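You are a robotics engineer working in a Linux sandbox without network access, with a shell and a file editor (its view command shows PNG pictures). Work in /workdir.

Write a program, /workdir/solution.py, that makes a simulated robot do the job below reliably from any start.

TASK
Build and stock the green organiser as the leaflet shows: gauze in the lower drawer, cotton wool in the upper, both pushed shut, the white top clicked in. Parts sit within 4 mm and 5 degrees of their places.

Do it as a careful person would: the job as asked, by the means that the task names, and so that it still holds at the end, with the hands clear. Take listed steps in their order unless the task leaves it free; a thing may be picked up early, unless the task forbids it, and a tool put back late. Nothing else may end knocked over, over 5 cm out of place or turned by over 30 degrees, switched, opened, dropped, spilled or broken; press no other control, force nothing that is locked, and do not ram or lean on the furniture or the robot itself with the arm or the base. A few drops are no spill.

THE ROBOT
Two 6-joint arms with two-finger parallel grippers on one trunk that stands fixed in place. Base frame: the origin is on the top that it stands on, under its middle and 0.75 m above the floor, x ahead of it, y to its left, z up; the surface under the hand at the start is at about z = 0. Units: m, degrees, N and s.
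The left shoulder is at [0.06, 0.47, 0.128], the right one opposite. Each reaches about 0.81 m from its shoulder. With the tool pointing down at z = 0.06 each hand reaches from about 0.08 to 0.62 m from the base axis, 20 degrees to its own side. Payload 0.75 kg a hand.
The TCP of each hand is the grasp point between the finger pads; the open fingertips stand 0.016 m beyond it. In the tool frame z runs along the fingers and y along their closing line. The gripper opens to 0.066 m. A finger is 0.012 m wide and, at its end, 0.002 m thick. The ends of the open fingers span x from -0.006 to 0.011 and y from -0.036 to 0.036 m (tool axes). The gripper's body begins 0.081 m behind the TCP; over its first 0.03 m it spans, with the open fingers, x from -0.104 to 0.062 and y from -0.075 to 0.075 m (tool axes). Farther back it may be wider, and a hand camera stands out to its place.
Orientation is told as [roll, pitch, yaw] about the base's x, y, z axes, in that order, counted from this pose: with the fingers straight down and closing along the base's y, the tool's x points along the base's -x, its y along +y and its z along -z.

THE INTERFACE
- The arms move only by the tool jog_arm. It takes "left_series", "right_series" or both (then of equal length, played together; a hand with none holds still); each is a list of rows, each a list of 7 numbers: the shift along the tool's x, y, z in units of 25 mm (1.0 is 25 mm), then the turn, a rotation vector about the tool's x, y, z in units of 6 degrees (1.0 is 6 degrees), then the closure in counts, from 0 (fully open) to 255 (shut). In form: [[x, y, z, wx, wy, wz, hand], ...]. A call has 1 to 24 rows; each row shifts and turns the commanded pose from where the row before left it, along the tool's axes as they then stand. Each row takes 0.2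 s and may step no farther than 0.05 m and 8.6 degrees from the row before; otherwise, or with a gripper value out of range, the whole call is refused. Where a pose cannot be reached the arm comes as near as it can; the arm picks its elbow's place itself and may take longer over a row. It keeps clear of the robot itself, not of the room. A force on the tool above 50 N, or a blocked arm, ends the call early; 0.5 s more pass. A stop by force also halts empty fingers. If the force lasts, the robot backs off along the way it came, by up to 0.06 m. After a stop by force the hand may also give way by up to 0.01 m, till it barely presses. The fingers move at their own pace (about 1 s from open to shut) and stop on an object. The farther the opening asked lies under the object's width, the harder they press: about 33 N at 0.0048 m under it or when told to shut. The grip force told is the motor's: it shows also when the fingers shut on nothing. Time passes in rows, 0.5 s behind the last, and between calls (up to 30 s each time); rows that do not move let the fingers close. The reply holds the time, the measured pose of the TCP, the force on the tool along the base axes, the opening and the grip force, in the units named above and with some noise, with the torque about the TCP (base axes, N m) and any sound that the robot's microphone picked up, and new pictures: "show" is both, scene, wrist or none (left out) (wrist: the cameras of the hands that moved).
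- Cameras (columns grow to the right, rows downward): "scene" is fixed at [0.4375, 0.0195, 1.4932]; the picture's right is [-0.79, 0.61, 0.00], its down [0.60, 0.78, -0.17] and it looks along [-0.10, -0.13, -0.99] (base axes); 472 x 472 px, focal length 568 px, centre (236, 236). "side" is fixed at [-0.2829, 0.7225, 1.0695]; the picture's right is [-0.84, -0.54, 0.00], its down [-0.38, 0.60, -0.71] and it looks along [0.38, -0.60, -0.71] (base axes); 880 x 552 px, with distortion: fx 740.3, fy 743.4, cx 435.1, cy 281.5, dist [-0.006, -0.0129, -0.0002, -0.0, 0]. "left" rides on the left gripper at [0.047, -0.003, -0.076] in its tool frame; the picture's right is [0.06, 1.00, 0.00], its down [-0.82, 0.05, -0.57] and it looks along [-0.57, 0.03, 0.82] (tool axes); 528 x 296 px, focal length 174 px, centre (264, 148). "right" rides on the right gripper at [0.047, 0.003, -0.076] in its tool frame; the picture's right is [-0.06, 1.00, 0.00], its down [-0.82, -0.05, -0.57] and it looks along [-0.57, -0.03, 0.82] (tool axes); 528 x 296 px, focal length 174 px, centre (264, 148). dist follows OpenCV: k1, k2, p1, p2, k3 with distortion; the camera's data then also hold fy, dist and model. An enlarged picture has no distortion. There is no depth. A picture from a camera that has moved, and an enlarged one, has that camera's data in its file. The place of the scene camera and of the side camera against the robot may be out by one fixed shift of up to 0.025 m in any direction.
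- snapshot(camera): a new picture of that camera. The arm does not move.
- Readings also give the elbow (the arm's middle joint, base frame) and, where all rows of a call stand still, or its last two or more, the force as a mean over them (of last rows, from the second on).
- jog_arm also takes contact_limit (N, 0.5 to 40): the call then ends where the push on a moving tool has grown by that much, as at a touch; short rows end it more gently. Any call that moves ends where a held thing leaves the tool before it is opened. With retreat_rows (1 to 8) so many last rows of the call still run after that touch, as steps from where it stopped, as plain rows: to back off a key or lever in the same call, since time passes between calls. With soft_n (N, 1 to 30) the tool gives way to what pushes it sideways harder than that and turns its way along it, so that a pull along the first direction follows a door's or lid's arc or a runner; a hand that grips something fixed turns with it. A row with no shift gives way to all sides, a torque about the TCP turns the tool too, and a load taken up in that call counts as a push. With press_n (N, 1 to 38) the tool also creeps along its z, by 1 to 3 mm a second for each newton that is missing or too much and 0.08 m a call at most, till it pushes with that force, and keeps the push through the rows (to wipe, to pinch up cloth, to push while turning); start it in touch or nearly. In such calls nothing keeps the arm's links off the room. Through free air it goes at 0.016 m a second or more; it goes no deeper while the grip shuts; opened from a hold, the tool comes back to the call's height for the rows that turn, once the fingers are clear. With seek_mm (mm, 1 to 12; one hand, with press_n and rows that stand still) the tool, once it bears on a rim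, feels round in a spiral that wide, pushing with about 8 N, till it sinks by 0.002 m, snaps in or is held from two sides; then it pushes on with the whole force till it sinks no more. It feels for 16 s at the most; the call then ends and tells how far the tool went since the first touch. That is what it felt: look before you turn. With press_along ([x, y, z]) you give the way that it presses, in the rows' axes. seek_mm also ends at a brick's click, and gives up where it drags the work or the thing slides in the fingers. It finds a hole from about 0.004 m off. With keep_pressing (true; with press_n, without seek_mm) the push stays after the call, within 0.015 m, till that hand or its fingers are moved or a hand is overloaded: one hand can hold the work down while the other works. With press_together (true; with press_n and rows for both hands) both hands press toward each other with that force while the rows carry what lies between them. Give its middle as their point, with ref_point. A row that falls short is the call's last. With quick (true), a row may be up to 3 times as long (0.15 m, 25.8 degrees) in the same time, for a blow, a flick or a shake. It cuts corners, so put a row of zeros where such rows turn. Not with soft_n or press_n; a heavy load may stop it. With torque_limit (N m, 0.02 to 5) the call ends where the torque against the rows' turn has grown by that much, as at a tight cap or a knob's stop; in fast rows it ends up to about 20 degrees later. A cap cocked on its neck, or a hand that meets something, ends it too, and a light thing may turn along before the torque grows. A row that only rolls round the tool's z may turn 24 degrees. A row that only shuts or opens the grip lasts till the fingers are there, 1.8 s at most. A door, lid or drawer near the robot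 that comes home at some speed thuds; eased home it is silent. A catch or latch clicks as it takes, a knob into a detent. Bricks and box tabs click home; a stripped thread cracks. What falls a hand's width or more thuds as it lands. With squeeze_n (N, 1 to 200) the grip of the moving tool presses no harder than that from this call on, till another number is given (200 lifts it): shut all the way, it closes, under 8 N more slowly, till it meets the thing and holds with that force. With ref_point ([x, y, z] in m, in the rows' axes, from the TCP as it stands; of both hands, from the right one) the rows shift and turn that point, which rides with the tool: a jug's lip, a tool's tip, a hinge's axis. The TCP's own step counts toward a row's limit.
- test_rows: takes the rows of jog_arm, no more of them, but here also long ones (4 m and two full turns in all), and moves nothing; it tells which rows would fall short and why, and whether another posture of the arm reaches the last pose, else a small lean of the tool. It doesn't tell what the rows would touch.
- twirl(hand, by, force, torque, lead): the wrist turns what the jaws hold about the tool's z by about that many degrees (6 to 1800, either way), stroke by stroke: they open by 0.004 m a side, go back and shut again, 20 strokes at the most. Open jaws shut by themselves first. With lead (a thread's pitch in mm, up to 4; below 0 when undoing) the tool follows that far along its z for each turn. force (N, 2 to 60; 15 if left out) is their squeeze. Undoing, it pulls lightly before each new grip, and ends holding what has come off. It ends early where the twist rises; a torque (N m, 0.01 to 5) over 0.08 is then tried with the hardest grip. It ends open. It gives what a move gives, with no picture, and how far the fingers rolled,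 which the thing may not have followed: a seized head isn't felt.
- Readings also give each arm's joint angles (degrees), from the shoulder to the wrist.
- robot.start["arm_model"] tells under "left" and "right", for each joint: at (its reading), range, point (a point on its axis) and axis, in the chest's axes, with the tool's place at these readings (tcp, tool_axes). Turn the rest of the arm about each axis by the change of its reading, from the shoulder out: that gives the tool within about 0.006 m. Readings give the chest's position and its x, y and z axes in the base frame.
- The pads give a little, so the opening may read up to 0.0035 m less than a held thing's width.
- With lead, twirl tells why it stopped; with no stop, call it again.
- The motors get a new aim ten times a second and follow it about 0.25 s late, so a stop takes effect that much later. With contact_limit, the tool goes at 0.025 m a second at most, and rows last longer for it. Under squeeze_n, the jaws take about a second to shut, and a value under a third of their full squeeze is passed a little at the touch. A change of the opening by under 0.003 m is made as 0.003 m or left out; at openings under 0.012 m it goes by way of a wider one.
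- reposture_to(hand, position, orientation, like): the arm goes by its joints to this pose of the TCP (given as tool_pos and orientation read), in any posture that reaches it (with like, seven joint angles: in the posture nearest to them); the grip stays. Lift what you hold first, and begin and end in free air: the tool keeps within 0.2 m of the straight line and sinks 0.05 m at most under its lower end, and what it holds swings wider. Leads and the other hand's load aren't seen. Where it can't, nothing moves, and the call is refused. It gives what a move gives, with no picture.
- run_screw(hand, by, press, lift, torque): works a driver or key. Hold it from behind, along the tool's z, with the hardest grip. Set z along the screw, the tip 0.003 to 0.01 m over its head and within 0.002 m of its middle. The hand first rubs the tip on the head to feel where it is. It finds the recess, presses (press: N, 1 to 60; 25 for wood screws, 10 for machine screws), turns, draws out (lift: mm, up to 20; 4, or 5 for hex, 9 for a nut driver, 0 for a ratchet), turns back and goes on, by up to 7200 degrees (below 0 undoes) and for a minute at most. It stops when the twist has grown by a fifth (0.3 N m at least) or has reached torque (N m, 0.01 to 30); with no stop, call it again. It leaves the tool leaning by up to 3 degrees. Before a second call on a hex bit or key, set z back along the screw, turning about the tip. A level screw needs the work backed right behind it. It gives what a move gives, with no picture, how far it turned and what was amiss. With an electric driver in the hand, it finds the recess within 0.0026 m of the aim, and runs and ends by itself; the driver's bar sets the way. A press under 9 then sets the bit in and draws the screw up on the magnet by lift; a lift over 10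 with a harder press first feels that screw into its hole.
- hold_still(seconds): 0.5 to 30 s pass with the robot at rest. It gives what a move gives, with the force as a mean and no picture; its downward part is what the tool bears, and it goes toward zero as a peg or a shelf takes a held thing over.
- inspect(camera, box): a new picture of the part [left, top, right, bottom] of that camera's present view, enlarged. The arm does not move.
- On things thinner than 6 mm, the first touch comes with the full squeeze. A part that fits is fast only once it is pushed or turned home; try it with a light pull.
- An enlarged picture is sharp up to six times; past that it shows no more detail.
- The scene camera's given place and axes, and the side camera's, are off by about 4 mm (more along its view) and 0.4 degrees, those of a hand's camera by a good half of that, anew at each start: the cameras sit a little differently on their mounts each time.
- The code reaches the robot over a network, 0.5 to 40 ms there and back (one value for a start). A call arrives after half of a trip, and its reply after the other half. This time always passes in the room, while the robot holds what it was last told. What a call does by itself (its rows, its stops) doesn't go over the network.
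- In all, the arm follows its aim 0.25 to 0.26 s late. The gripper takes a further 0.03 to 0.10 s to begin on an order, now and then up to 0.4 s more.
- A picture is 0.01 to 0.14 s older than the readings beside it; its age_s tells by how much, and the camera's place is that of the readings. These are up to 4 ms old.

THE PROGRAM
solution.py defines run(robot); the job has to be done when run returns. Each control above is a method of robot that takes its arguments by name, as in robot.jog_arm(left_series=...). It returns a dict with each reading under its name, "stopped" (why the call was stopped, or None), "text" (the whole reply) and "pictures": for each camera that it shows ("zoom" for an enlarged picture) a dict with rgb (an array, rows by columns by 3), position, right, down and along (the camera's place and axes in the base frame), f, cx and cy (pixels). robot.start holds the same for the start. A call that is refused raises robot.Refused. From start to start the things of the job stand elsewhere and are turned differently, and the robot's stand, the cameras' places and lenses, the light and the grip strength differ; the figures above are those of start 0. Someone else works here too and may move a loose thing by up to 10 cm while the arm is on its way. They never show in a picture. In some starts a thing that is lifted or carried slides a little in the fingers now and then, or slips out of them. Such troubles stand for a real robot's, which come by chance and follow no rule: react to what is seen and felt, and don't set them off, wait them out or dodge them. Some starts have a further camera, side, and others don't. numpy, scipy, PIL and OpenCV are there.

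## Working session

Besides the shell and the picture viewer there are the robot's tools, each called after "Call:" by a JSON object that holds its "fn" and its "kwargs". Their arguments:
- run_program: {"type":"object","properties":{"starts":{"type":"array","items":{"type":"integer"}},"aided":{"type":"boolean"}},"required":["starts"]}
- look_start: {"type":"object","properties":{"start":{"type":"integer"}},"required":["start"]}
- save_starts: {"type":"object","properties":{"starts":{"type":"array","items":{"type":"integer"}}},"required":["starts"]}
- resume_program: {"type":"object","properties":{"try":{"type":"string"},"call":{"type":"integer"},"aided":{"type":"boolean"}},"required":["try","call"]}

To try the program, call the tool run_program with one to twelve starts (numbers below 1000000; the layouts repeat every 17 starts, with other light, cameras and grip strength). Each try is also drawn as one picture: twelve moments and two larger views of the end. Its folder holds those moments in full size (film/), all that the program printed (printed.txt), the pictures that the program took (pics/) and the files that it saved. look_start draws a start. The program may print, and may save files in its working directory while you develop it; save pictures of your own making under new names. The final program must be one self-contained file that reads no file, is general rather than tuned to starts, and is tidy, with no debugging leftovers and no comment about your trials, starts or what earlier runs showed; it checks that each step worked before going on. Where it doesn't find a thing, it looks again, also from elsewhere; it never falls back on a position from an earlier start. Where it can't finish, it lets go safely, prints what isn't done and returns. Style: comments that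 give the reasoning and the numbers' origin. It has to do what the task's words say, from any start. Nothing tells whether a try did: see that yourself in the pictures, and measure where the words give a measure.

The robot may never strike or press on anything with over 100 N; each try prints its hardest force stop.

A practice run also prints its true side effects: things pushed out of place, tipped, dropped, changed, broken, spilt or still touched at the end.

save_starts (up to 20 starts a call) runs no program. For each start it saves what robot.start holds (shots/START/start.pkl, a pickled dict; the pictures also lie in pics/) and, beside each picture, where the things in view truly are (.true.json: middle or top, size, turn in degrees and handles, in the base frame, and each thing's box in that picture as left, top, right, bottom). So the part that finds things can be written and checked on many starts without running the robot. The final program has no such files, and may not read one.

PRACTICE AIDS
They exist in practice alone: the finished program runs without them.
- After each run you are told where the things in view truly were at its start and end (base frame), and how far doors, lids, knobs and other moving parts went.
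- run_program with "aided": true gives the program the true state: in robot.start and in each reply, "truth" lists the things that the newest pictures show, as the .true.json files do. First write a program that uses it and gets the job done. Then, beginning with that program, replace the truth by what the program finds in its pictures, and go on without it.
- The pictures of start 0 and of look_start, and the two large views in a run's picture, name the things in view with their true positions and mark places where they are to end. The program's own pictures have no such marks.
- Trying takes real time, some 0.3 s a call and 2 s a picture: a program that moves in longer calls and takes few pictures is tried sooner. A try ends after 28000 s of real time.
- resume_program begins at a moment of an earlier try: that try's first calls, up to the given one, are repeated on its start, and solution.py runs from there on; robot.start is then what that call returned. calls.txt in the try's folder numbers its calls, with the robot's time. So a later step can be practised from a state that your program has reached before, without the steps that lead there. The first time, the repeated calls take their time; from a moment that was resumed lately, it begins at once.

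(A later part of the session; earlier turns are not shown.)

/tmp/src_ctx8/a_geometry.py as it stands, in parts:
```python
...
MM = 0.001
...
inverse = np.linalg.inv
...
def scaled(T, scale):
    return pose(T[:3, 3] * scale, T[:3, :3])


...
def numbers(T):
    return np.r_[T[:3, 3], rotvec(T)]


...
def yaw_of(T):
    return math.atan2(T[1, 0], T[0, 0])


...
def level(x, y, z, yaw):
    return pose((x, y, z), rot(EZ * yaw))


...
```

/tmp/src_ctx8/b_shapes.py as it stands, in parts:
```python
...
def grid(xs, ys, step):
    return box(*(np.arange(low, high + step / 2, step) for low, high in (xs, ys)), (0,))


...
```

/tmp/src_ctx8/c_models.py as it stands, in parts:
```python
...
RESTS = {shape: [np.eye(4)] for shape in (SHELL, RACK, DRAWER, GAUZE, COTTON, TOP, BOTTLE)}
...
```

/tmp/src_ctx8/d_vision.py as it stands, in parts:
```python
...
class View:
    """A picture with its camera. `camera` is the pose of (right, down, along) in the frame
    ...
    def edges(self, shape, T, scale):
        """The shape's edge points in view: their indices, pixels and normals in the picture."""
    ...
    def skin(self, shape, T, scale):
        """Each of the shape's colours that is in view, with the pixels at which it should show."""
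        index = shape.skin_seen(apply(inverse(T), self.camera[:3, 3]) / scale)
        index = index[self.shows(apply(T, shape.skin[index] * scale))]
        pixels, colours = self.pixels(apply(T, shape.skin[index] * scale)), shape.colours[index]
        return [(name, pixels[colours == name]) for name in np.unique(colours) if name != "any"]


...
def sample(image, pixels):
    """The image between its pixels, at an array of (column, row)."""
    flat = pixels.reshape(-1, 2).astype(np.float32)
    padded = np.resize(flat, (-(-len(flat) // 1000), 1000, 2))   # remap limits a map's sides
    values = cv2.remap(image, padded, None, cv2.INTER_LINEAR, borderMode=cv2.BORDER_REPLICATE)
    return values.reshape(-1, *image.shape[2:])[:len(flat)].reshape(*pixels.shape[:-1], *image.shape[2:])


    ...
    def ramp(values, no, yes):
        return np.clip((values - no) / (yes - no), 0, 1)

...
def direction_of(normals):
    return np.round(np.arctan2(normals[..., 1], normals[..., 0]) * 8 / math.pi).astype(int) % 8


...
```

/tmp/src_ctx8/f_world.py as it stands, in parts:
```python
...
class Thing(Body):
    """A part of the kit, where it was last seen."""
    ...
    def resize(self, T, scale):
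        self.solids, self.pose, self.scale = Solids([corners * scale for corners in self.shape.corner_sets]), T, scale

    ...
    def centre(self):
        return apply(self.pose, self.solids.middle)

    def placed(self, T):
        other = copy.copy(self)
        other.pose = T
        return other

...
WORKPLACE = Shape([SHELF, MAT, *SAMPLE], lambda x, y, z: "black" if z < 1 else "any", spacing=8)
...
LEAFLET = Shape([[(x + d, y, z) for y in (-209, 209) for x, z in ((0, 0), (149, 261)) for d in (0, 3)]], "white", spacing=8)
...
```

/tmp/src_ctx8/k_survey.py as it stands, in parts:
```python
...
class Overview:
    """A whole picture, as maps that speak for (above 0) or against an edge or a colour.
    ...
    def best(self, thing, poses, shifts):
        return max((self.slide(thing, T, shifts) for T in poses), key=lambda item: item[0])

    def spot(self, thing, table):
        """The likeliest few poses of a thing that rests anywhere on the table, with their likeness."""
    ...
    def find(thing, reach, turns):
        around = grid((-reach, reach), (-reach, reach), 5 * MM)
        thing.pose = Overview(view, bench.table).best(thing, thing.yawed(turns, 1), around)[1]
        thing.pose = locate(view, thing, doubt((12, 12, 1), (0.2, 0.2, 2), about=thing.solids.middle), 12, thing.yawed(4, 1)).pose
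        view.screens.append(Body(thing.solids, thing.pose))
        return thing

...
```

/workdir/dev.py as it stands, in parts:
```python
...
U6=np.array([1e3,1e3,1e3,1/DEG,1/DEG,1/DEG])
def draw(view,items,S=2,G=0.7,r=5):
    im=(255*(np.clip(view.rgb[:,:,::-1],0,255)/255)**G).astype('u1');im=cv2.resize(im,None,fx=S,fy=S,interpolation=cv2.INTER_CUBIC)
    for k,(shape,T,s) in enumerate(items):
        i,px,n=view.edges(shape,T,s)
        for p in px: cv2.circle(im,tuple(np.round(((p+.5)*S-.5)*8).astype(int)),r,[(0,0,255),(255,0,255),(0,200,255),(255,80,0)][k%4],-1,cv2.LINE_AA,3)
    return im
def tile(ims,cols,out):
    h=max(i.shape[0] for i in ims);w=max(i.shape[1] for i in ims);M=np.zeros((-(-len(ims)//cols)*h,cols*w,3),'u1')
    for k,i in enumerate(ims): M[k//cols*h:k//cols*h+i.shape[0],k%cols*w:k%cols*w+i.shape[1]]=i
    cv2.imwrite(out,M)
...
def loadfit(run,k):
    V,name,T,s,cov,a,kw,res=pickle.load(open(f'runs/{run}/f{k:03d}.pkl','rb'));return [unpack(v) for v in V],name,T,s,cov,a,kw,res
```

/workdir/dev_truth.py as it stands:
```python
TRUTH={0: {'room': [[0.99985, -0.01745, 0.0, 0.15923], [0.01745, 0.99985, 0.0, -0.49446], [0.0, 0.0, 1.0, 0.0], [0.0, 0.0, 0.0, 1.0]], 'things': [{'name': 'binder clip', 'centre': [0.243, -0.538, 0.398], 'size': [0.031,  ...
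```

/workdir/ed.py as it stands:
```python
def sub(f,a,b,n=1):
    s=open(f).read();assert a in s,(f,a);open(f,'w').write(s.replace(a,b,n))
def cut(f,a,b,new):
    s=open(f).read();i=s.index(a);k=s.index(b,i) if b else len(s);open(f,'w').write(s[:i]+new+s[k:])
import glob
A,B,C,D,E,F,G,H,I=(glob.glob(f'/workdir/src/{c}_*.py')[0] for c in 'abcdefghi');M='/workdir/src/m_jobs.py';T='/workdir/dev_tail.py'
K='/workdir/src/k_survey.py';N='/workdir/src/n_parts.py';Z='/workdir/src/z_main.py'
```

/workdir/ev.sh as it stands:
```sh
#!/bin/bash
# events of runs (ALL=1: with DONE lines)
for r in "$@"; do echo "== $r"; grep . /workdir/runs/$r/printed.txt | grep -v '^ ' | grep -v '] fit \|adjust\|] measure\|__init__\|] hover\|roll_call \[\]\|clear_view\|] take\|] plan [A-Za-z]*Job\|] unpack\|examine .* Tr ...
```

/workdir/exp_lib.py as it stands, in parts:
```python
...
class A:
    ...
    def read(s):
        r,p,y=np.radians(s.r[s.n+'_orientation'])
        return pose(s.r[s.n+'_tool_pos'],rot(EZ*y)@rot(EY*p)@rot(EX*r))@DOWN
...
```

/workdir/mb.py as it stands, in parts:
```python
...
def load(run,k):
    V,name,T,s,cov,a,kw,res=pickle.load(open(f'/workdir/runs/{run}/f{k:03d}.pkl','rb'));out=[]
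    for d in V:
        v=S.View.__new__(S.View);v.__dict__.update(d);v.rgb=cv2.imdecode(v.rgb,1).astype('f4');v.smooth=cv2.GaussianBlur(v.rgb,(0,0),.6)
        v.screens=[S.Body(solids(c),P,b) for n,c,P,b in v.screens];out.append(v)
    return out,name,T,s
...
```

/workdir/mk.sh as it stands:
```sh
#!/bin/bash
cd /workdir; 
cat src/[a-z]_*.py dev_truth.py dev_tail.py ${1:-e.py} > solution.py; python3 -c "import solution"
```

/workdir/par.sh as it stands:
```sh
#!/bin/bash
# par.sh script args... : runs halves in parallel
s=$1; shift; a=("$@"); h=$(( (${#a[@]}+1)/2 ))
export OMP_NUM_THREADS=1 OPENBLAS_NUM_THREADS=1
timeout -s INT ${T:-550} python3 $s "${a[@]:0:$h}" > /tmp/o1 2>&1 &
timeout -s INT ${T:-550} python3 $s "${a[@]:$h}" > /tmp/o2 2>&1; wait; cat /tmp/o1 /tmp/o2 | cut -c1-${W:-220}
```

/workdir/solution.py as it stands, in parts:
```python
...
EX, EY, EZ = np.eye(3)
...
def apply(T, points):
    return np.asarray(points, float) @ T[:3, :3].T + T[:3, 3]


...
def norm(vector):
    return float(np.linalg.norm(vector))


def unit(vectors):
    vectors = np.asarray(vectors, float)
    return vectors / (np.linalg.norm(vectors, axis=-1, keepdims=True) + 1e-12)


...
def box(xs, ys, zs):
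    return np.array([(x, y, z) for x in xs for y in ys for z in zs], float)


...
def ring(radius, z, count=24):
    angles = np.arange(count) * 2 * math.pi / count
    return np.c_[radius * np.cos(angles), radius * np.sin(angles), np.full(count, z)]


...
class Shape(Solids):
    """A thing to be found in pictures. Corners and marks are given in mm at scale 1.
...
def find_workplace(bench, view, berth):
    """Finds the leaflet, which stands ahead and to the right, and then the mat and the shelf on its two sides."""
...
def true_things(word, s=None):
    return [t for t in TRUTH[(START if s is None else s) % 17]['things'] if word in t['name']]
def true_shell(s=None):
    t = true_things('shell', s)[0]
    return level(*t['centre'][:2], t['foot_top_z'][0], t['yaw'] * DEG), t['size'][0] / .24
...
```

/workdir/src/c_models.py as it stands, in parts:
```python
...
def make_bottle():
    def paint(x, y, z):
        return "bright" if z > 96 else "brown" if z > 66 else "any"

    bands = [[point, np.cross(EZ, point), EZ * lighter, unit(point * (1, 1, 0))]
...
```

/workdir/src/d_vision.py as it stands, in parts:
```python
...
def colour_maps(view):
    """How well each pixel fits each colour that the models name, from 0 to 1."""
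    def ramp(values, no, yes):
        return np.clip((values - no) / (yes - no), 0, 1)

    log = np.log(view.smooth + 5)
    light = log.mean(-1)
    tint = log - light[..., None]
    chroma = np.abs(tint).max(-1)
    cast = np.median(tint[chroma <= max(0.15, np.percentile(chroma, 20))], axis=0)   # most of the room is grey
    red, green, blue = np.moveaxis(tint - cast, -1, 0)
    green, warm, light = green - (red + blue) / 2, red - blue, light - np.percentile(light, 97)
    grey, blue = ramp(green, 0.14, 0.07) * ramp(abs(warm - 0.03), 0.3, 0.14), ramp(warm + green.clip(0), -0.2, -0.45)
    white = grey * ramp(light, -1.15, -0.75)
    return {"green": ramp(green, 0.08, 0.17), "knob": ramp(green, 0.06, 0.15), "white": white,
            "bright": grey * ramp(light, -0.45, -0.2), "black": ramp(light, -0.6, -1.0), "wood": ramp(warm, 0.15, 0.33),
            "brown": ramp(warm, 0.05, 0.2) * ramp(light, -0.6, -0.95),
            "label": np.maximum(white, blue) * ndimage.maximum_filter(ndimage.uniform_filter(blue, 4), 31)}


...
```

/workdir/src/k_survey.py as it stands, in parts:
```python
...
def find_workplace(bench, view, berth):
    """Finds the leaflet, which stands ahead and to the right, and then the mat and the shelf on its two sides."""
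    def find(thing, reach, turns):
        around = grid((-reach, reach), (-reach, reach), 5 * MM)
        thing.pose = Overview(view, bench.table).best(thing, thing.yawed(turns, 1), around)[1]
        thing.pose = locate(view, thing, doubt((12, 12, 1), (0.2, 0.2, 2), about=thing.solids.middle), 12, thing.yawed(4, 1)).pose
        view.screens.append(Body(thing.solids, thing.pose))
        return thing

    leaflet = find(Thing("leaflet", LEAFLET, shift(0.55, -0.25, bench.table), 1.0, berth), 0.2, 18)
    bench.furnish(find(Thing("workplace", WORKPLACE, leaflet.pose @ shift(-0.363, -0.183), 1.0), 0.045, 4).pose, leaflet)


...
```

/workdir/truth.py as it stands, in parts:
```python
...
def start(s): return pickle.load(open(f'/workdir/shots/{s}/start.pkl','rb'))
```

```bash
cd /workdir && W=150 ./sec.sh 025_start121 43 110 | head -30; ls runs/025_start121/pics | tail -60 | grep png | tr '\n' ' '; grep -n "LIKENESS\b" src/c_models.py src/f_world.py | cut -c1-220; sed -n 120,153p src/c_models.py; ./ev.sh 023_start104
```

```text
[189s c43] get_bearings shell err [1.75 4.29 2.32 0.17 -0.23 0.71] 1.011/1.021 room [15.01 5.14 -1.27] [([0.3, -0.4, -0.1, -0.7, -0.8, 0.3]), ([1.4, 0
[220s c48] examine dividers' board True at [42.6 -37.2 4.18] err 10.4s
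[232s c52] examine drawer True at [24.53 23.1 2.42] err [5. 0. -0.]
[244s c55] examine drawer True at [20.37 -3.21 2.42] err [4. -1. 0.]
[251s c59] examine gauze True at [52.6 14. 1.44] err [6. -1. 2.]
[259s c62] examine cotton wool True at [43.4 26. 1.61] err [4. 1. 4.]
[267s c63] examine bottle False at [47.2 22.6 6.02] err
[325s c77] examine top True at [8.2 -27.6 1.28] err [7. -3. -1.]
[346s c87] examine bottle False at [47.2 22.6 6.02] err
[347s c88] examine bottle False at [47.2 22.6 6.02] err
[383s c103] roll_call ['bottle'] 194.4s
Stopped, not found: bottle. Not done: all steps.
[384s c103] end
042_zoom.png 048_zoom.png 051_zoom.png 053_zoom.png 057_zoom.png 058_zoom.png 061_zoom.png 062_zoom.png 065_zoom.png 070_zoom.png 074_zoom.png 078_zoom.png 082_zoom.png 083_zoom.png 087_zoom.png 091_zoom.png 095_zoom.png 099_zoom.png 101_zoom.png 105_zoom.png 108_zoom.png 110_zoom.png 113_zoom.png 114_zoom.png 117_zoom.png 120_zoom.png 123_zoom.png 127_zoom.png 129_zoom.png 131_zoom.png src/c_models.py:153:LIKENESS = {SHELL: 0.25, RACK: 0.25, BOTTLE: 0.25, DRAWER: 0.5, GAUZE: 0.5, COTTON: 0.55, TOP: 0.6}
class Divider:
    name: str
    length: float
    height: float
    grooves: tuple
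    racked: tuple        # its place on the board on which the dividers come
    seat: tuple          # x, y and turn (degrees) in the shell
    mouth: float         # height of the lower of the two grooves that take it
    edge: float          # height of the highest edge on which its foot could land
    wall: tuple          # direction of a wall that is higher still and can guide it

    def __post_init__(self):
        self.solids = divider_solids(self.length, self.height, self.grooves)
        self.shape = Shape(self.solids, "white", spacing=2)


FRONT_ROW, BACK_ROW = (LOW_Y - PLATE - INSIDE_Y) / 2, (TALL_Y + PLATE + INSIDE_Y) / 2
DIVIDERS = [Divider("tall long divider", 144.9, 65.6, (0,), (0, -4.8), (TRAY_X, TALL_Y, 0), 60, 70, (-1, 0)),
            Divider("low long divider", 144.9, 43.6, (-THIRD, THIRD), (0, -59), (TRAY_X, LOW_Y, 0), 40, 55, (-1, 0)),
            Divider("left short divider", 47.9, 40.1, (), (-68.7, -113.7), (TRAY_X - THIRD, FRONT_ROW, 90), 40, 46, (0, 0)),
            Divider("right short divider", 47.9, 40.1, (), (-1.5, -113.7), (TRAY_X + THIRD, FRONT_ROW, 90), 40, 46, (0, 0)),
            Divider("tall short divider", 52.2, 59.9, (), (66.5, -113.7), (TRAY_X, BACK_ROW, 90), 60, 68, (0, 1))]
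BOARD = 8.3              # thickness of the boards on which the parts are laid out
RACK = Shape([box((-106.9, 106.9), (-141, 141), (0, BOARD))]
             + [solid + (*d.racked, BOARD) for d in DIVIDERS for solid in d.solids],
             lambda x, y, z: "white" if z > BOARD + 0.1 else "wood" if y < 20 else "any")

# How each thing may rest on the table, the right way up first.
RESTS = {shape: [np.eye(4)] for shape in (SHELL, RACK, DRAWER, GAUZE, COTTON, TOP, BOTTLE)}
RESTS[BOTTLE].append(shift(-50 * MM, 0, 17.1 * MM) @ turn(EY, math.pi / 2))
RESTS.update({d.shape: [np.eye(4), shift(z=(PLATE + 3.6 * bool(d.grooves)) * MM) @ turn(EX, math.pi / 2) @ pose(-d.shape.middle)] for d in DIVIDERS})

# From afar, the things themselves score more than this, and whatever else looks like them scores less.
LIKENESS = {SHELL: 0.25, RACK: 0.25, BOTTLE: 0.25, DRAWER: 0.5, GAUZE: 0.5, COTTON: 0.55, TOP: 0.6}
== 023_start104
[140s c48] get_bearings shell err [0.9 4.64 0.89 0.32 -0. 0.44] 1.034/1.021 room [2.21 -3.18 -0.24]
cotton wool: the cotton wool is not where it was
[779s c478] examine cotton wool False at [43.29 26.41 2.76] err 0.9s
[862s c525] plan SetAside bottle right cost [12.62]
[912s c553] do DONE SetAside bottle 59.3s
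bottle: no arm can get there
[986s c566] plan SetAside bottle left cost [2.16]
[1016s c586] do DONE SetAside bottle 50.6s
[1148s c677] SOUND heard: snap
[1208s c716] STOPPED stopped in row 2 (left hand): the force on the tool passed its limit at 50 N (the readings are from after the
top: the left arm was stopped in row 2 (left hand): the force on the tool passed its limit at 50 N (the readings are from after th
top: the shell has moved
[1244s c736] STOPPED stopped in row 3 (left hand): the force on the tool passed its limit at 50 N (the readings are from after the
top: the left arm was stopped in row 3 (left hand): the force on the tool passed its limit at 50 N (the readings are from after th
[1282s c763] STOPPED stopped in row 2 (left hand): the force on the tool passed its limit at 50 N (the readings are from after the
top: the left arm was stopped in row 2 (left hand): the force on the tool passed its limit at 50 N (the readings are from after th
[1322s c780] SOUND heard: pop
top: the shell is not where it should be
[1348s c793] examine shell False at [41. -2.6 5.45] err 6.9s
The organiser is built and stocked.
[1378s c816] end
```

```bash
cd /workdir && cat > /tmp/t.py <<'EOF'
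import cv2,json,numpy as np,glob,sys
run=sys.argv[1];ims=[]
for f in sorted(glob.glob(f'/workdir/runs/{run}/pics/*_zoom.png')):
    j=json.load(open(f.replace('.png','.json')))
    if j['f']<180 and j['position'][1]<-.1:
        im=cv2.imread(f);cv2.putText(im,f.split('/')[-1]+str(np.round(j['position'],2)),(4,16),0,.5,(0,255,255));ims.append(im)
ims=ims[:6]
while len(ims)%3: ims.append(0*ims[0])
cv2.imwrite('/workdir/v/a.png',np.vstack([np.hstack(ims[i:i+3]) for i in range(0,len(ims),3)]))
EOF
python3 /tmp/t.py 025_start121; grep "examine bottle" runs/023_start104/printed.txt | head -3
```

```text
[ 259s c91] examine bottle True at [ 52.99 -53.89   2.07] err [ 9. -2. -1.] 3.9s
[ 947s c564] examine bottle True at [15.61 -4.85  2.07] err [-366.  492.    0.] 5.8s
```

View /workdir/v/a.png

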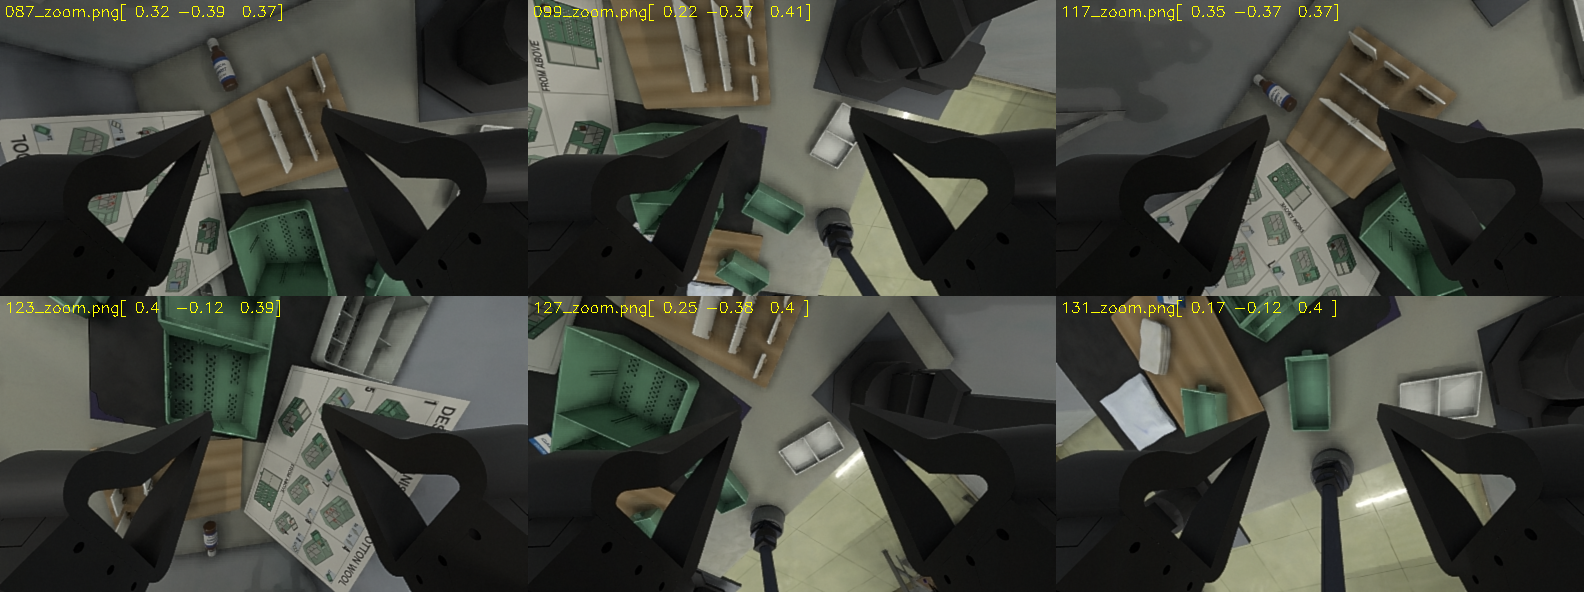

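```bash
cd /workdir && cat mb.py | head -30; grep -l "spot(" an*.py *.py | sort -u | tr '\n' ' '; cat > an45.py <<'EOF'
from mb import *
import json
def zoom(run,k):
    f=f'/workdir/runs/{run}/pics/{k}_zoom';j=json.load(open(f+'.json'));j['rgb']=cv2.imread(f+'.png')[:,:,::-1];return S.View(j)
if __name__=='__main__':
  ims=[]
  for k in ('087','117','123'):
    v=zoom('025_start121',k);o=S.Overview(v,.014);t=S.Thing('b',S.BOTTLE,np.eye(4),1.02)
    print([(round(l,2),t.placed(T).centre.round(2)) for l,T in o.spot(t,0)])
    ims.append(np.hstack([v.rgb[:,:,::-1].astype('u1'),(np.dstack([o.colours[c] for c in('bright','white','brown')])*255).astype('u1'),(np.dstack([o.colours[c] for c in('label','label','brown')])*255).astype('u1')]))
  cv2.imwrite('/workdir/v/a.png',np.vstack(ims))
EOF
python3 an45.py
```

```text
"""measure benchmark: mb.py tag run... ; replays Watch.measure on saved pictures"""
import sys,re,os,pickle,time,types,numpy as np,cv2
sys.path.insert(0,'/workdir');import solution as S
S.locate=S._locate;S.triangulate=S._triangulate;S.say=lambda *a:None
SH=dict(S.SHAPES,**{'cotton wool':S.COTTON,'lower drawer':S.DRAWER,'upper drawer':S.DRAWER})
CACHE={}
def solids(cs):
    k=(len(cs),np.asarray(cs[0]).tobytes())
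    if k not in CACHE: CACHE[k]=S.Solids(cs)
    return CACHE[k]
def load(run,k):
    V,name,T,s,cov,a,kw,res=pickle.load(open(f'/workdir/runs/{run}/f{k:03d}.pkl','rb'));out=[]
    for d in V:
        v=S.View.__new__(S.View);v.__dict__.update(d);v.rgb=cv2.imdecode(v.rgb,1).astype('f4');v.smooth=cv2.GaussianBlur(v.rgb,(0,0),.6)
        v.screens=[S.Body(solids(c),P,b) for n,c,P,b in v.screens];out.append(v)
    return out,name,T,s
def vec(s): return np.array(s.replace(',',' ').split(),float)
def events(run):
    fits=[]
    for l in open(f'/workdir/runs/{run}/printed.txt'):
        if m:=re.search(r'\] fit (\d+) ([^:*]+)',l): fits.append((int(m[1]),m[2]));continue
        if m:=re.search(r'__init__ \[(.*?)\]',l): eye=vec(m[1])/1e3
        if '] measure' in l and (m:=re.search(r'ERR \[(.*?)\]',l)) and fits[-1][1] not in('shell','gauze','cotton wool'):
            yield re.search(r' c(\d+)',l)[1],fits,eye,vec(re.search(r'measure \[(.*?)\]',l)[1]),vec(m[1])
        fits=[]
def replay(run,fits,eye,old,err):
    views={};bodies={};cam=None
    for k,n in fits:
        V,name,T,s=load(run,k);bodies.setdefault(n,(name,T,s))
        for v in V:
solution.py [(np.float32(0.13), array([ 0.37, -0.42,  0.02])), (np.float32(0.1), array([ 0.36, -0.39,  0.02])), (np.float32(0.07), array([ 0.35, -0.35,  0.02]))]
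[(np.float32(0.16), array([ 0.36, -0.37,  0.02])), (np.float32(0.08), array([ 0.37, -0.41,  0.02])), (np.float32(0.03), array([ 0.37, -0.33,  0.02]))]
[(np.float32(-0.02), array([ 0.46, -0.44,  0.02])), (np.float32(-0.22), array([ 0.45, -0.42,  0.06])), (np.float32(-0.25), array([ 0.27, -0.37,  0.02]))]
```

View /workdir/v/a.png

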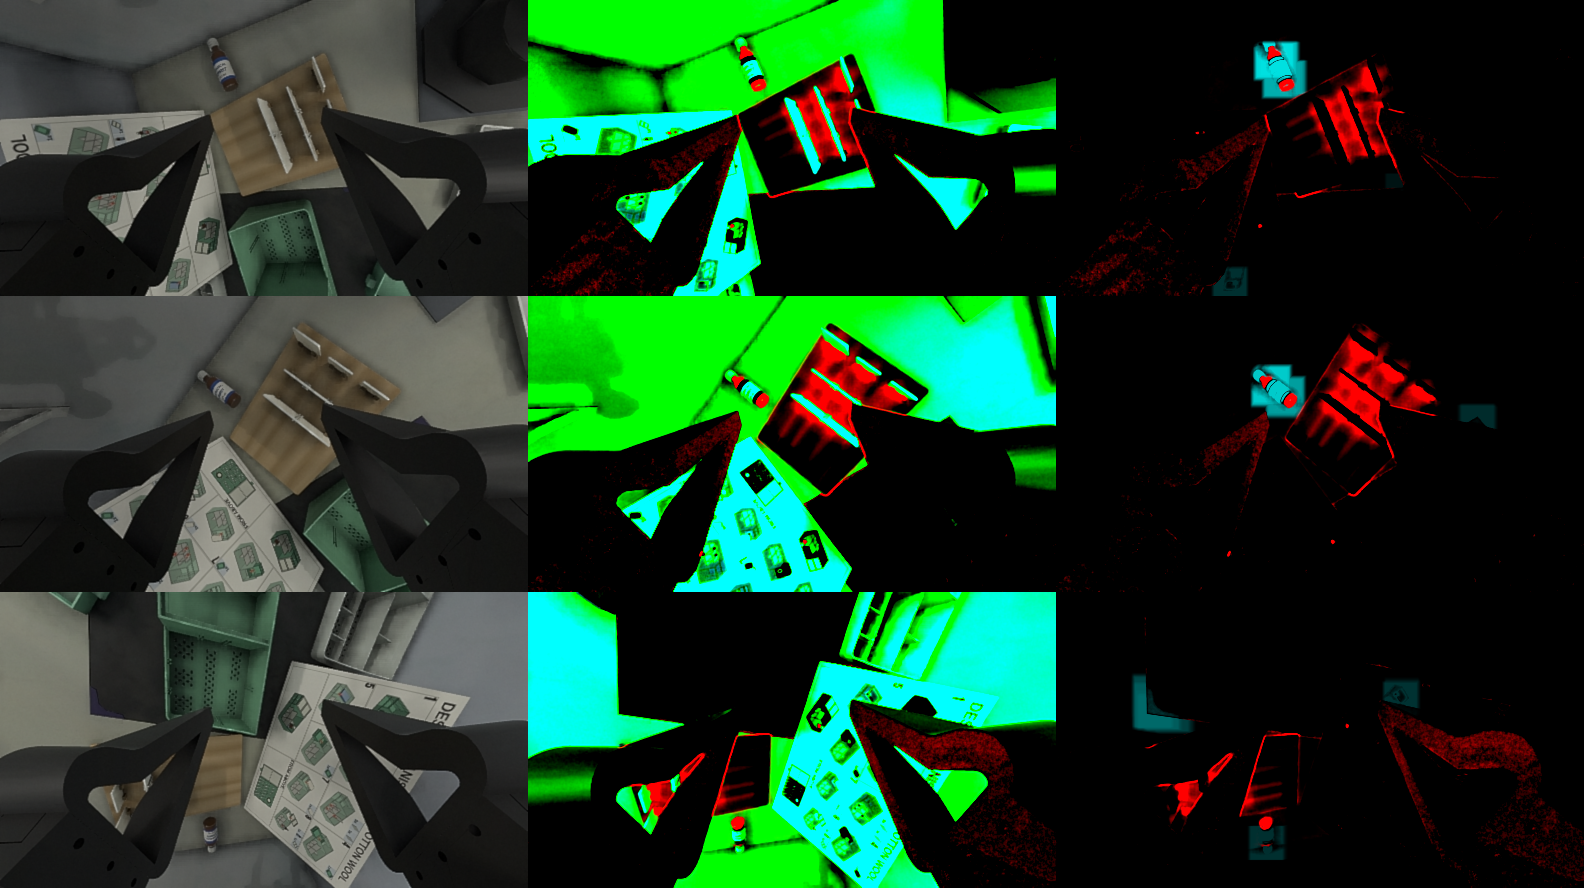

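```bash
cd /workdir && cat > an46.py <<'EOF'
from an45 import *
exec(open('dev.py').read().split('def draw')[0]) if 0 else None
ims=[]
for k in ('087','117','123'):
    v=zoom('025_start121',k);o=S.Overview(v,.014);t=S.Thing('b',S.BOTTLE,np.eye(4),1.02)
    T0=[S.level(.526,-.541,0,a*S.DEG)@S.scaled(S.RESTS[S.BOTTLE][1],1.02) for a in range(0,360,5)]
    l,T=o.best(t,T0,S.grid((-.04,.04),(-.04,.04),.003));print(l,t.placed(T).centre,S.yaw_of(T))
    i,p,n=v.edges(t.shape,T,1.02);print('edges',o.maps[S.direction_of(n),(p[:,1]+300).round().astype(int),(p[:,0]+300).round().astype(int)].mean(),[(c,S.sample(o.colours[c],px).mean()) for c,px in v.skin(t.shape,T,1.02)])
    c=p.mean(0).astype(int);im=v.rgb[:,:,::-1].astype('u1');im=cv2.resize(im,None,fx=6,fy=6,interpolation=cv2.INTER_CUBIC)
    for x in p: cv2.circle(im,tuple(((x+.5)*6).astype(int)),1,(0,0,255),-1)
    ims.append(im[(c[1]-40)*6:(c[1]+40)*6,(c[0]-40)*6:(c[0]+40)*6])
cv2.imwrite('/workdir/v/a.png',np.hstack(ims))
EOF
python3 an46.py; ls *.py | tr '\n' ' '; ls shots | tr '\n' ' '
```

```text
-0.07128306 [ 0.49 -0.53  0.02] -1.4835298641951804
edges 0.07365776 [(np.str_('bright'), np.float32(0.16500196)), (np.str_('brown'), np.float32(0.53179455))]
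0.02175343 [ 0.5  -0.53  0.02] -1.396263401595464
edges 0.13722719 [(np.str_('bright'), np.float32(0.13267156)), (np.str_('brown'), np.float32(0.5495352))]
-0.4733944 [ 0.51 -0.51  0.02] 3.141592653589793
edges -0.16153349 [(np.str_('bright'), np.float32(0.678831)), (np.str_('brown'), np.float32(0.00017988551))]
an1.py an10.py an11.py an12.py an13.py an14.py an15.py an16.py an17.py an18.py an19.py an2.py an20.py an21.py an22.py an23.py an24.py an25.py an26.py an27.py an28.py an29.py an3.py an30.py an31.py an32.py an33.py an34.py an35.py an36.py an37.py an38.py an39.py an4.py an40.py an41.py an42.py an43.py an44.py an45.py an46.py an5.py an6.py an7.py an8.py an9.py cnt.py dev.py dev_cal.py dev_tail.py dev_truth.py e.py ed.py exp_lib.py fake.py final.py fk.py kin0.py mb.py mb1.py mbs.py meas.py mktruth.py mont.py mv.py p.py plans.py pm.py pm2.py sf.py solution.py sv.py t.py truth.py 0 1 10 11 12 13 14 15 16 17 18 19 2 20 21 22 23 24 25 26 27 28 29 3 30 31 32 33 34 35 36 37 38 39 4 40 41 42 43 44 45 46 47 48 49 5 50 52 53 55 58 6 63 7 70 8 9 
```

View /workdir/v/a.png

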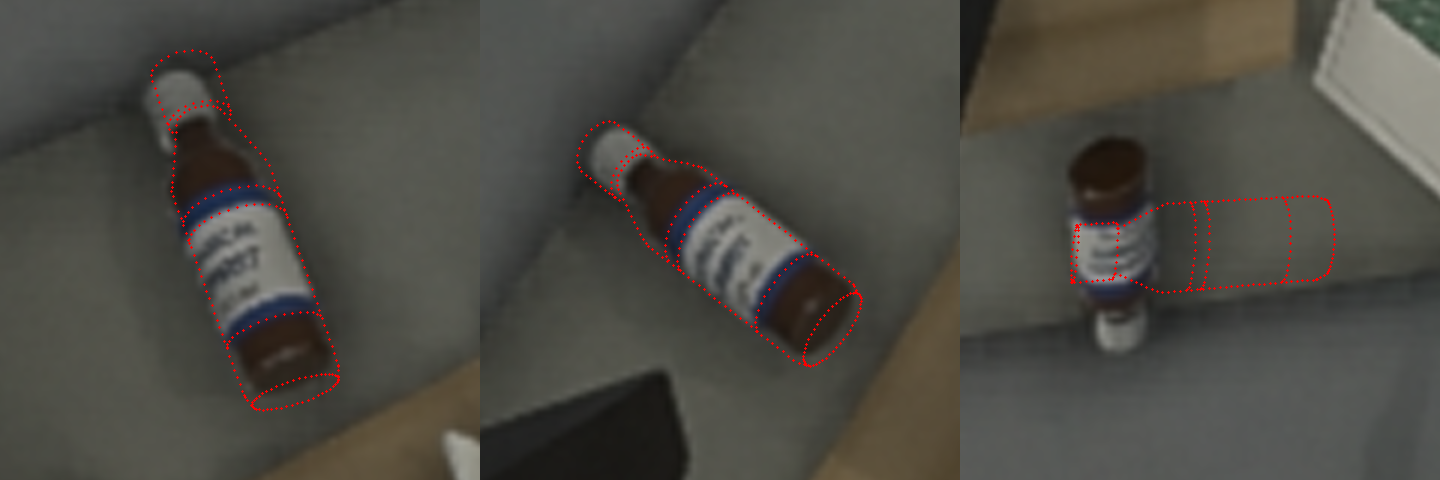

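```bash
cd /workdir && cat > an47.py <<'EOF'
"""bottle spot benchmark"""
from an45 import *
from solution import ring,EZ,unit,Shape
cams=pickle.load(open('cams.pkl','rb'))
_cm=S.colour_maps
def cm(v):
    d=_cm(v);d['cap']=(d['bright']+d['white'])/2;return d
S.colour_maps=cm
def make(paint):
    bands = [[point, np.cross(EZ, point), EZ * lighter, unit(point * (1, 1, 0))] for z, lighter in ((20.5, 1), (56.5, -1), (62.5, 0)) for point in ring(17.1, z, 36)]
    s=Shape([np.vstack([ring(15.7, 0), ring(17.1, 4), ring(17.1, 73.5), ring(8, 94)]),np.vstack([ring(10.8, 94), ring(10.8, 110.2)])], paint, bands, spacing=2.5);S.RESTS[s]=S.RESTS[S.BOTTLE];return s
SHP=[S.BOTTLE,make(lambda x,y,z:'cap' if z>96 or 26<z<52 else 'brown' if 64<z<84 or z<13 else 'any'),
 make(lambda x,y,z:'cap' if z>96 else 'brown' if 64<z<84 or z<13 else 'any')]
def test(v,tab,sc,c,tol):
    o=S.Overview(v,tab+.014);out=[]
    for s in SHP:
        t=S.Thing('b',s,np.eye(4),sc);r=[(l,np.linalg.norm(t.placed(T).centre-c)<tol and abs(t.placed(T).centre[2]-c[2])<.02) for l,T in o.spot(t,tab)]
        out.append('%5.2f/%5.2f'%(max([l for l,ok in r if ok],default=-1),max([l for l,ok in r if not ok],default=-1)))
    return ' '.join(out)
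for a in sys.argv[1:]:
    if ',' in a:
        run,k=a.split(',');n=int(run.split('start')[1]);W,sc=S.true_shell(n);print(a[-7:],test(zoom(run,k),W[2,3]-.01,sc,S.true_things('spirit',n)[0]['centre'],.05),flush=True)
    else:
        n=int(a);W,sc=S.true_shell(n);st=pickle.load(open(f'shots/{n}/start.pkl','rb'))
        v=S.View(st['pictures']['scene'],cams[n],[S.Thing('s',S.SHELL,W,sc)]);print('%2d'%n,test(v,W[2,3],sc,S.true_things('spirit',n)[0]['centre'],.03),flush=True)
EOF
python3 -c "
import pickle;print(sorted(pickle.load(open('cams.pkl','rb'))))"; ./par.sh an47.py 025_start121,087 025_start121,117 025_start121,123 $(seq 0 33) | paste - -
```

```text
[0, 1, 2, 3, 4, 5, 6, 7, 8, 9, 10, 11, 12, 13, 14, 15, 16, 17, 18, 19, 20, 21, 22, 23, 24, 25, 26, 27, 28, 29, 30, 31, 32, 33, 34, 35, 36, 37, 38, 39, 40, 41, 42, 43, 44, 45, 46, 47, 48, 49, 50, 52, 53, 55, 58, 63, 70]
121,087 -1.00/ 0.10  0.43/-1.00  0.23/ 0.14	121,117 -1.00/ 0.20  0.46/-0.02  0.29/ 0.25
121,123 -1.00/-0.01 -1.00/ 0.04 -1.00/-0.00	 0  0.71/-1.00  0.72/ 0.06  0.72/ 0.14
 1  0.19/ 0.21  0.19/ 0.10 -1.00/ 0.34	 2 -1.00/ 0.11 -1.00/-0.01 -1.00/ 0.23
 3  0.80/ 0.16  0.84/-0.03  0.85/ 0.16	 4  0.67/-1.00  0.63/-1.00  0.64/ 0.40
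 5  0.68/ 0.08  0.46/-1.00  0.65/-1.00	 6 -1.00/ 0.05  0.07/-1.00  0.11/ 0.21
 7  0.47/ 0.25  0.40/ 0.02  0.42/ 0.32	 8  0.60/ 0.30  0.56/ 0.21  0.67/ 0.32
 9  0.75/ 0.23  0.67/ 0.13  0.69/ 0.32	10  0.66/ 0.13  0.74/ 0.05  0.74/ 0.17
11  0.47/ 0.17  0.37/-1.00  0.53/ 0.25	12  0.75/ 0.18  0.81/-0.05  0.81/ 0.17
13  0.76/ 0.18  0.68/-0.00  0.70/ 0.20	14  0.38/-1.00  0.36/-1.00  0.36/-1.00
15  0.52/ 0.22  0.46/ 0.15  0.48/ 0.27	16  0.41/ 0.14  0.37/ 0.03  0.40/ 0.21
17  0.66/ 0.24  0.61/ 0.03  0.62/ 0.33	18  0.05/ 0.08  0.30/ 0.06 -1.00/ 0.22
19 -1.00/ 0.19 -1.00/ 0.15 -1.00/ 0.23	20  0.76/ 0.29  0.72/ 0.18  0.73/ 0.39
21  0.68/ 0.24  0.71/ 0.07  0.71/ 0.12	22 -1.00/ 0.23 -1.00/ 0.01 -1.00/ 0.28
23  0.21/ 0.12  0.16/-1.00  0.25/-1.00	24  0.56/ 0.23  0.48/ 0.16  0.49/ 0.23
25  0.61/ 0.29  0.49/ 0.21  0.60/ 0.32	26 -1.00/ 0.23 -1.00/ 0.04 -1.00/ 0.27
27  0.67/ 0.23  0.42/ 0.05  0.61/ 0.26	28  0.67/ 0.25  0.53/ 0.07  0.67/ 0.28
29  0.46/ 0.18  0.48/-0.00  0.48/ 0.19	30  0.74/ 0.18  0.70/ 0.01  0.70/ 0.32
31  0.33/ 0.22  0.27/ 0.13  0.27/ 0.31	32  0.51/ 0.31  0.42/ 0.20  0.45/ 0.31
33  0.65/ 0.23  0.56/ 0.06  0.58/ 0.26	
```

```bash
cd /workdir && grep -h "fit.*\(workplace\|leaflet\)" runs/025_start114/printed.txt runs/025_start121/printed.txt | sed 's/  */ /g; s/ sd .*//'; python3 - <<'EOF'
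exec(open('dev.py').read())
import re
ims=[]
for run in ('025_start114','025_start121'):
    k=int(re.findall(r'fit (\d+) workplace',open(f'runs/{run}/printed.txt').read())[-1])
    V,name,T,s,cov,a,kw,res=loadfit(run,k);L=loadfit(run,k-1)[-1]
    ims.append(draw(V[0],[(WORKPLACE,res,1),(LEAFLET,L,1)],1.7,.55))
    print(numbers(inverse(L)@res)*U6)
tile(ims,2,'v/a.png')
print(np.array([numbers(inverse(np.array(t['leaflet']))@np.array(t['room']))*U6 for t in (TRUTH[i] for i in range(17))])[:,[0,1,5]].T.round(0))
EOF
```

```text
[ 2s c1] fit 001 leaflet*: match 0.46 sup 26 ev 9 d [-1.37 -3.36 -0.39 0.02 -0. 0.13]
[ 4s c1] fit 002 workplace*: match 0.42 sup 46 ev 12 d [ 3.18 -10.28 -0.46 0.12 -0.01 0.58]
[ 237s c52] fit 027 leaflet*: match 0.56 sup 40 ev 18 d [-3.01 -7.1 0.62 -0. 0.13 1.25]
[ 238s c52] fit 028 workplace*: match 0.30 sup 45 ev -0 d [-20.33 4.95 -0.13 0.03 -0.02 -1.4 ]
[ 2s c1] fit 001 leaflet*: match 0.56 sup 37 ev 16 d [-1.37 -4.21 -0.26 -0.04 -0.13 2.27]
[ 4s c1] fit 002 workplace*: match 0.38 sup 46 ev 9 d [-7.56 0.63 -0.38 0.03 -0.01 -0.73]
[ 186s c43] fit 027 leaflet*: match 0.58 sup 38 ev 17 d [-2.03 -4.23 -0.35 -0.03 -0.17 1.4 ]
[ 189s c43] fit 028 workplace*: match 0.35 sup 45 ev 5 d [ 7.43 3.98 -0.14 0.02 -0.04 -0.67]
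[-332.89 -196.77   -0.01    0.03   -0.01    0.6 ]
[-348.35 -193.79   -0.17    0.02   -0.04    0.33]Traceback (most recent call last):
  File "<stdin>", line 10, in <module>
  File "<stdin>", line 10, in <genexpr>
NameError: name 'TRUTH' is not defined
```

View /workdir/v/a.png

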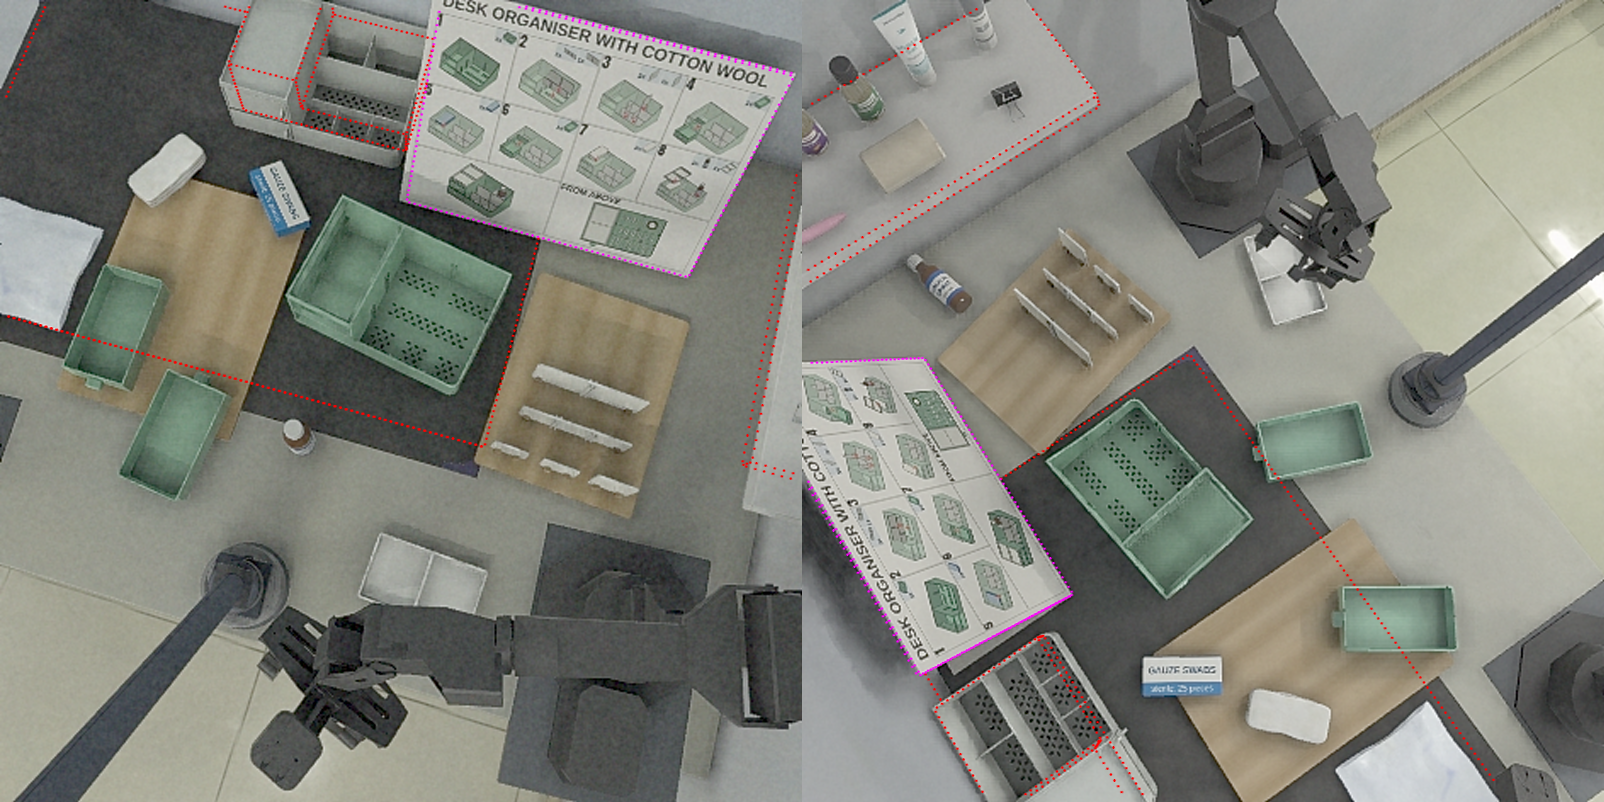

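```bash
cd /workdir && cat > an48.py <<'EOF'
"""workplace benchmark"""
from an45 import *
from solution import box,Shape
cams=pickle.load(open('cams.pkl','rb'))
def make(w):
    s=Shape([S.SHELF,S.MAT,*S.SAMPLE,box((17-w,17),(204,1027),(-2,-1))],lambda x,y,z:'any' if z>1 or x>17+w else 'black' if x>17 else 'white',spacing=8);s.weight[s.points[:,2]<-1e-4]=0;return s
W=[S.WORKPLACE]+([make(40),make(25)] if not os.environ.get('ONE') else [])
class B:
    def furnish(s,T,l): s.T,s.l=T,l
for a in sys.argv[1:]:
    out=[]
    for S.WORKPLACE in W:
        b=B()
        if '_' in a:
            n=int(a.split('start')[1]);k=int(re.findall(r'fit (\d+) leaflet',open(f'runs/{a}/printed.txt').read())[-1]);V,_,T,_=load(a,k);v=V[0];b.table=T[2,3]
        else:
            n=int(a);P,sc=S.true_shell(n);st=pickle.load(open(f'shots/{n}/start.pkl','rb'));v=S.View(st['pictures']['scene'],cams[n],[S.Thing('s',S.SHELL,P,sc)]);b.table=P[2,3]
        S.find_workplace(b,v,.005);R=np.array(S.TRUTH[n%17]['room']);P=np.array([[0,0,0],[.41,.55,0]])
        out.append(((S.apply(b.T,P)-S.apply(R,P))[:,:2].ravel()*1e3).round().astype(int))
    if np.abs(out).max()>8: print(a[-3:],n%17,*out,flush=True)
EOF
./par.sh an48.py $(ls shots | sort -n) $(ls runs | grep '^02[345]'); python3 -c "
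import solution as S,numpy as np
print(np.array([S.numbers(S.inverse(np.array(t['leaflet']))@np.array(t['room']))*S.U6 for t in (S.TRUTH[i] for i in range(17))])[:,[0,1,5]].T.round(0))"
```

```text
10 10 [ 6 -5 -1 -1] [-48  -9 -53  -6] [ 0 -5 -6 -1]
18 1 [ 2 -2  2 -2] [ 2 -2  2 -2] [ 19 -25 -11  -5]
20 3 [ 0 -3 -6  1] [  7 -51  -5 -43] [  7 -51  -5 -43]
43 9 [-1 -3  0 -4] [ 2 55  6 52] [-2 -2  0 -5]
104 2 [ 2 -3  5 -5] [ 9 -2 15 -6] [ 9 -2 15 -6]
109 7 [-4  1 -9  5] [-4  1 -8  5] [-4  1 -8  5]
103 1 [-4 -3  4 -9] [ 2 -5  7 -8] [ 2 -5  7 -8]
110 8 [3 4 5 3] [9 2 8 3] [9 2 8 3]
105 3 [-3 -3 -9  1] [-46  -3 -48  -3] [-3 -3 -9  1]
106 4 [-3  9  1  6] [-3  9  1  6] [-3  9  1  6]
112 10 [-6 -3 -9 -1] [-5 -3 -9 -1] [-5 -3 -9 -1]
114 12 [40 -1 32  5] [ 2 -7 -2 -4] [ 2 -7 -2 -5]
121 2 [15  6 27 -3] [15  6 27 -3] [15  6 27 -3]
[[-346. -362. -358. -356. -367. -364. -361. -366. -367. -360. -367. -363. -366. -363. -365. -366. -366.]
 [-217. -173. -204. -174. -174. -191. -162. -200. -204. -202. -200. -206. -203. -171. -160. -201. -204.]
 [   3.   -2.    2.    0.   -2.   -1.   -1.   -0.    0.    1.   -0.    0.   -0.   -2.   -2.    1.    0.]]
```

```bash
cd /workdir && cat > /tmp/p1.py <<'EOF'
from ed import *
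sub(K,"""    def find(thing, reach, turns):
        around = grid((-reach, reach), (-reach, reach), 5 * MM)""","""    def find(thing, ahead, aside, turns):
        around = grid((-ahead, ahead), (-aside, aside), 4 * MM)""")
sub(K,"1.0, berth), 0.2, 18)","1.0, berth), 0.2, 0.2, 18)")
sub(K,"1.0), 0.045, 4).pose","1.0), 0.02, 0.044, 4).pose")
sub(C,"""        return "bright" if z > 96 else "brown" if z > 66 else "any"
""","""        return "pale" if z > 96 or 26 < z < 52 else "brown" if 64 < z < 84 or z < 13 else "any"
""")
sub(D,"""    white = grey * ramp(light, -1.15, -0.75)
    return {"green": ramp(green, 0.08, 0.17), "knob": ramp(green, 0.06, 0.15), "white": white,
            "bright": grey * ramp(light, -0.45, -0.2), "black\"""","""    white, bright = grey * ramp(light, -1.15, -0.75), grey * ramp(light, -0.45, -0.2)
    return {"green": ramp(green, 0.08, 0.17), "knob": ramp(green, 0.06, 0.15), "white": white, "bright": bright,
            "pale": (white + bright) / 2, "black\"""")
EOF
PYTHONPATH=. python3 /tmp/p1.py && ./mk.sh && sed -i "s/'any' if z>1 or x>17+w else/'any' if z>1 else/" an48.py && ./par.sh an48.py $(ls shots | sort -n) $(ls runs | grep '^02[345]')
```

```text
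18 1 [ 2 -2  2 -2] [ 19 -25 -11  -6] [ 2 -2  2 -2]
20 3 [ 0 -3 -6  1] [  7 -51  -5 -43] [ 1 -3 -6  2]
44 10 [ 0 -3 -6  0] [-17  -5 -22  -1] [-17  -5 -22  -1]
104 2 [39 -2 41 -3] [ 9 -2 15 -6] [ 9 -2 15 -6]
109 7 [-4  1 -9  5] [-4  1 -8  5] [-4  1 -8  5]
103 1 [-4 -3  4 -9] [ 2 -5  7 -8] [-4 -3  4 -9]
110 8 [3 5 5 3] [9 2 8 3] [9 2 8 3]
105 3 [-3 -3 -9  1] [-3 -3 -9  1] [-3 -3 -9  1]
106 4 [-3  9  1  6] [-3  9  1  6] [-3  9  1  6]
112 10 [-6 -3 -9 -1] [-5 -3 -9 -1] [-5 -3 -9 -1]
121 2 [13  4 20 -1] [ 3  3  9 -1] [ 3  3  9 -1]
```

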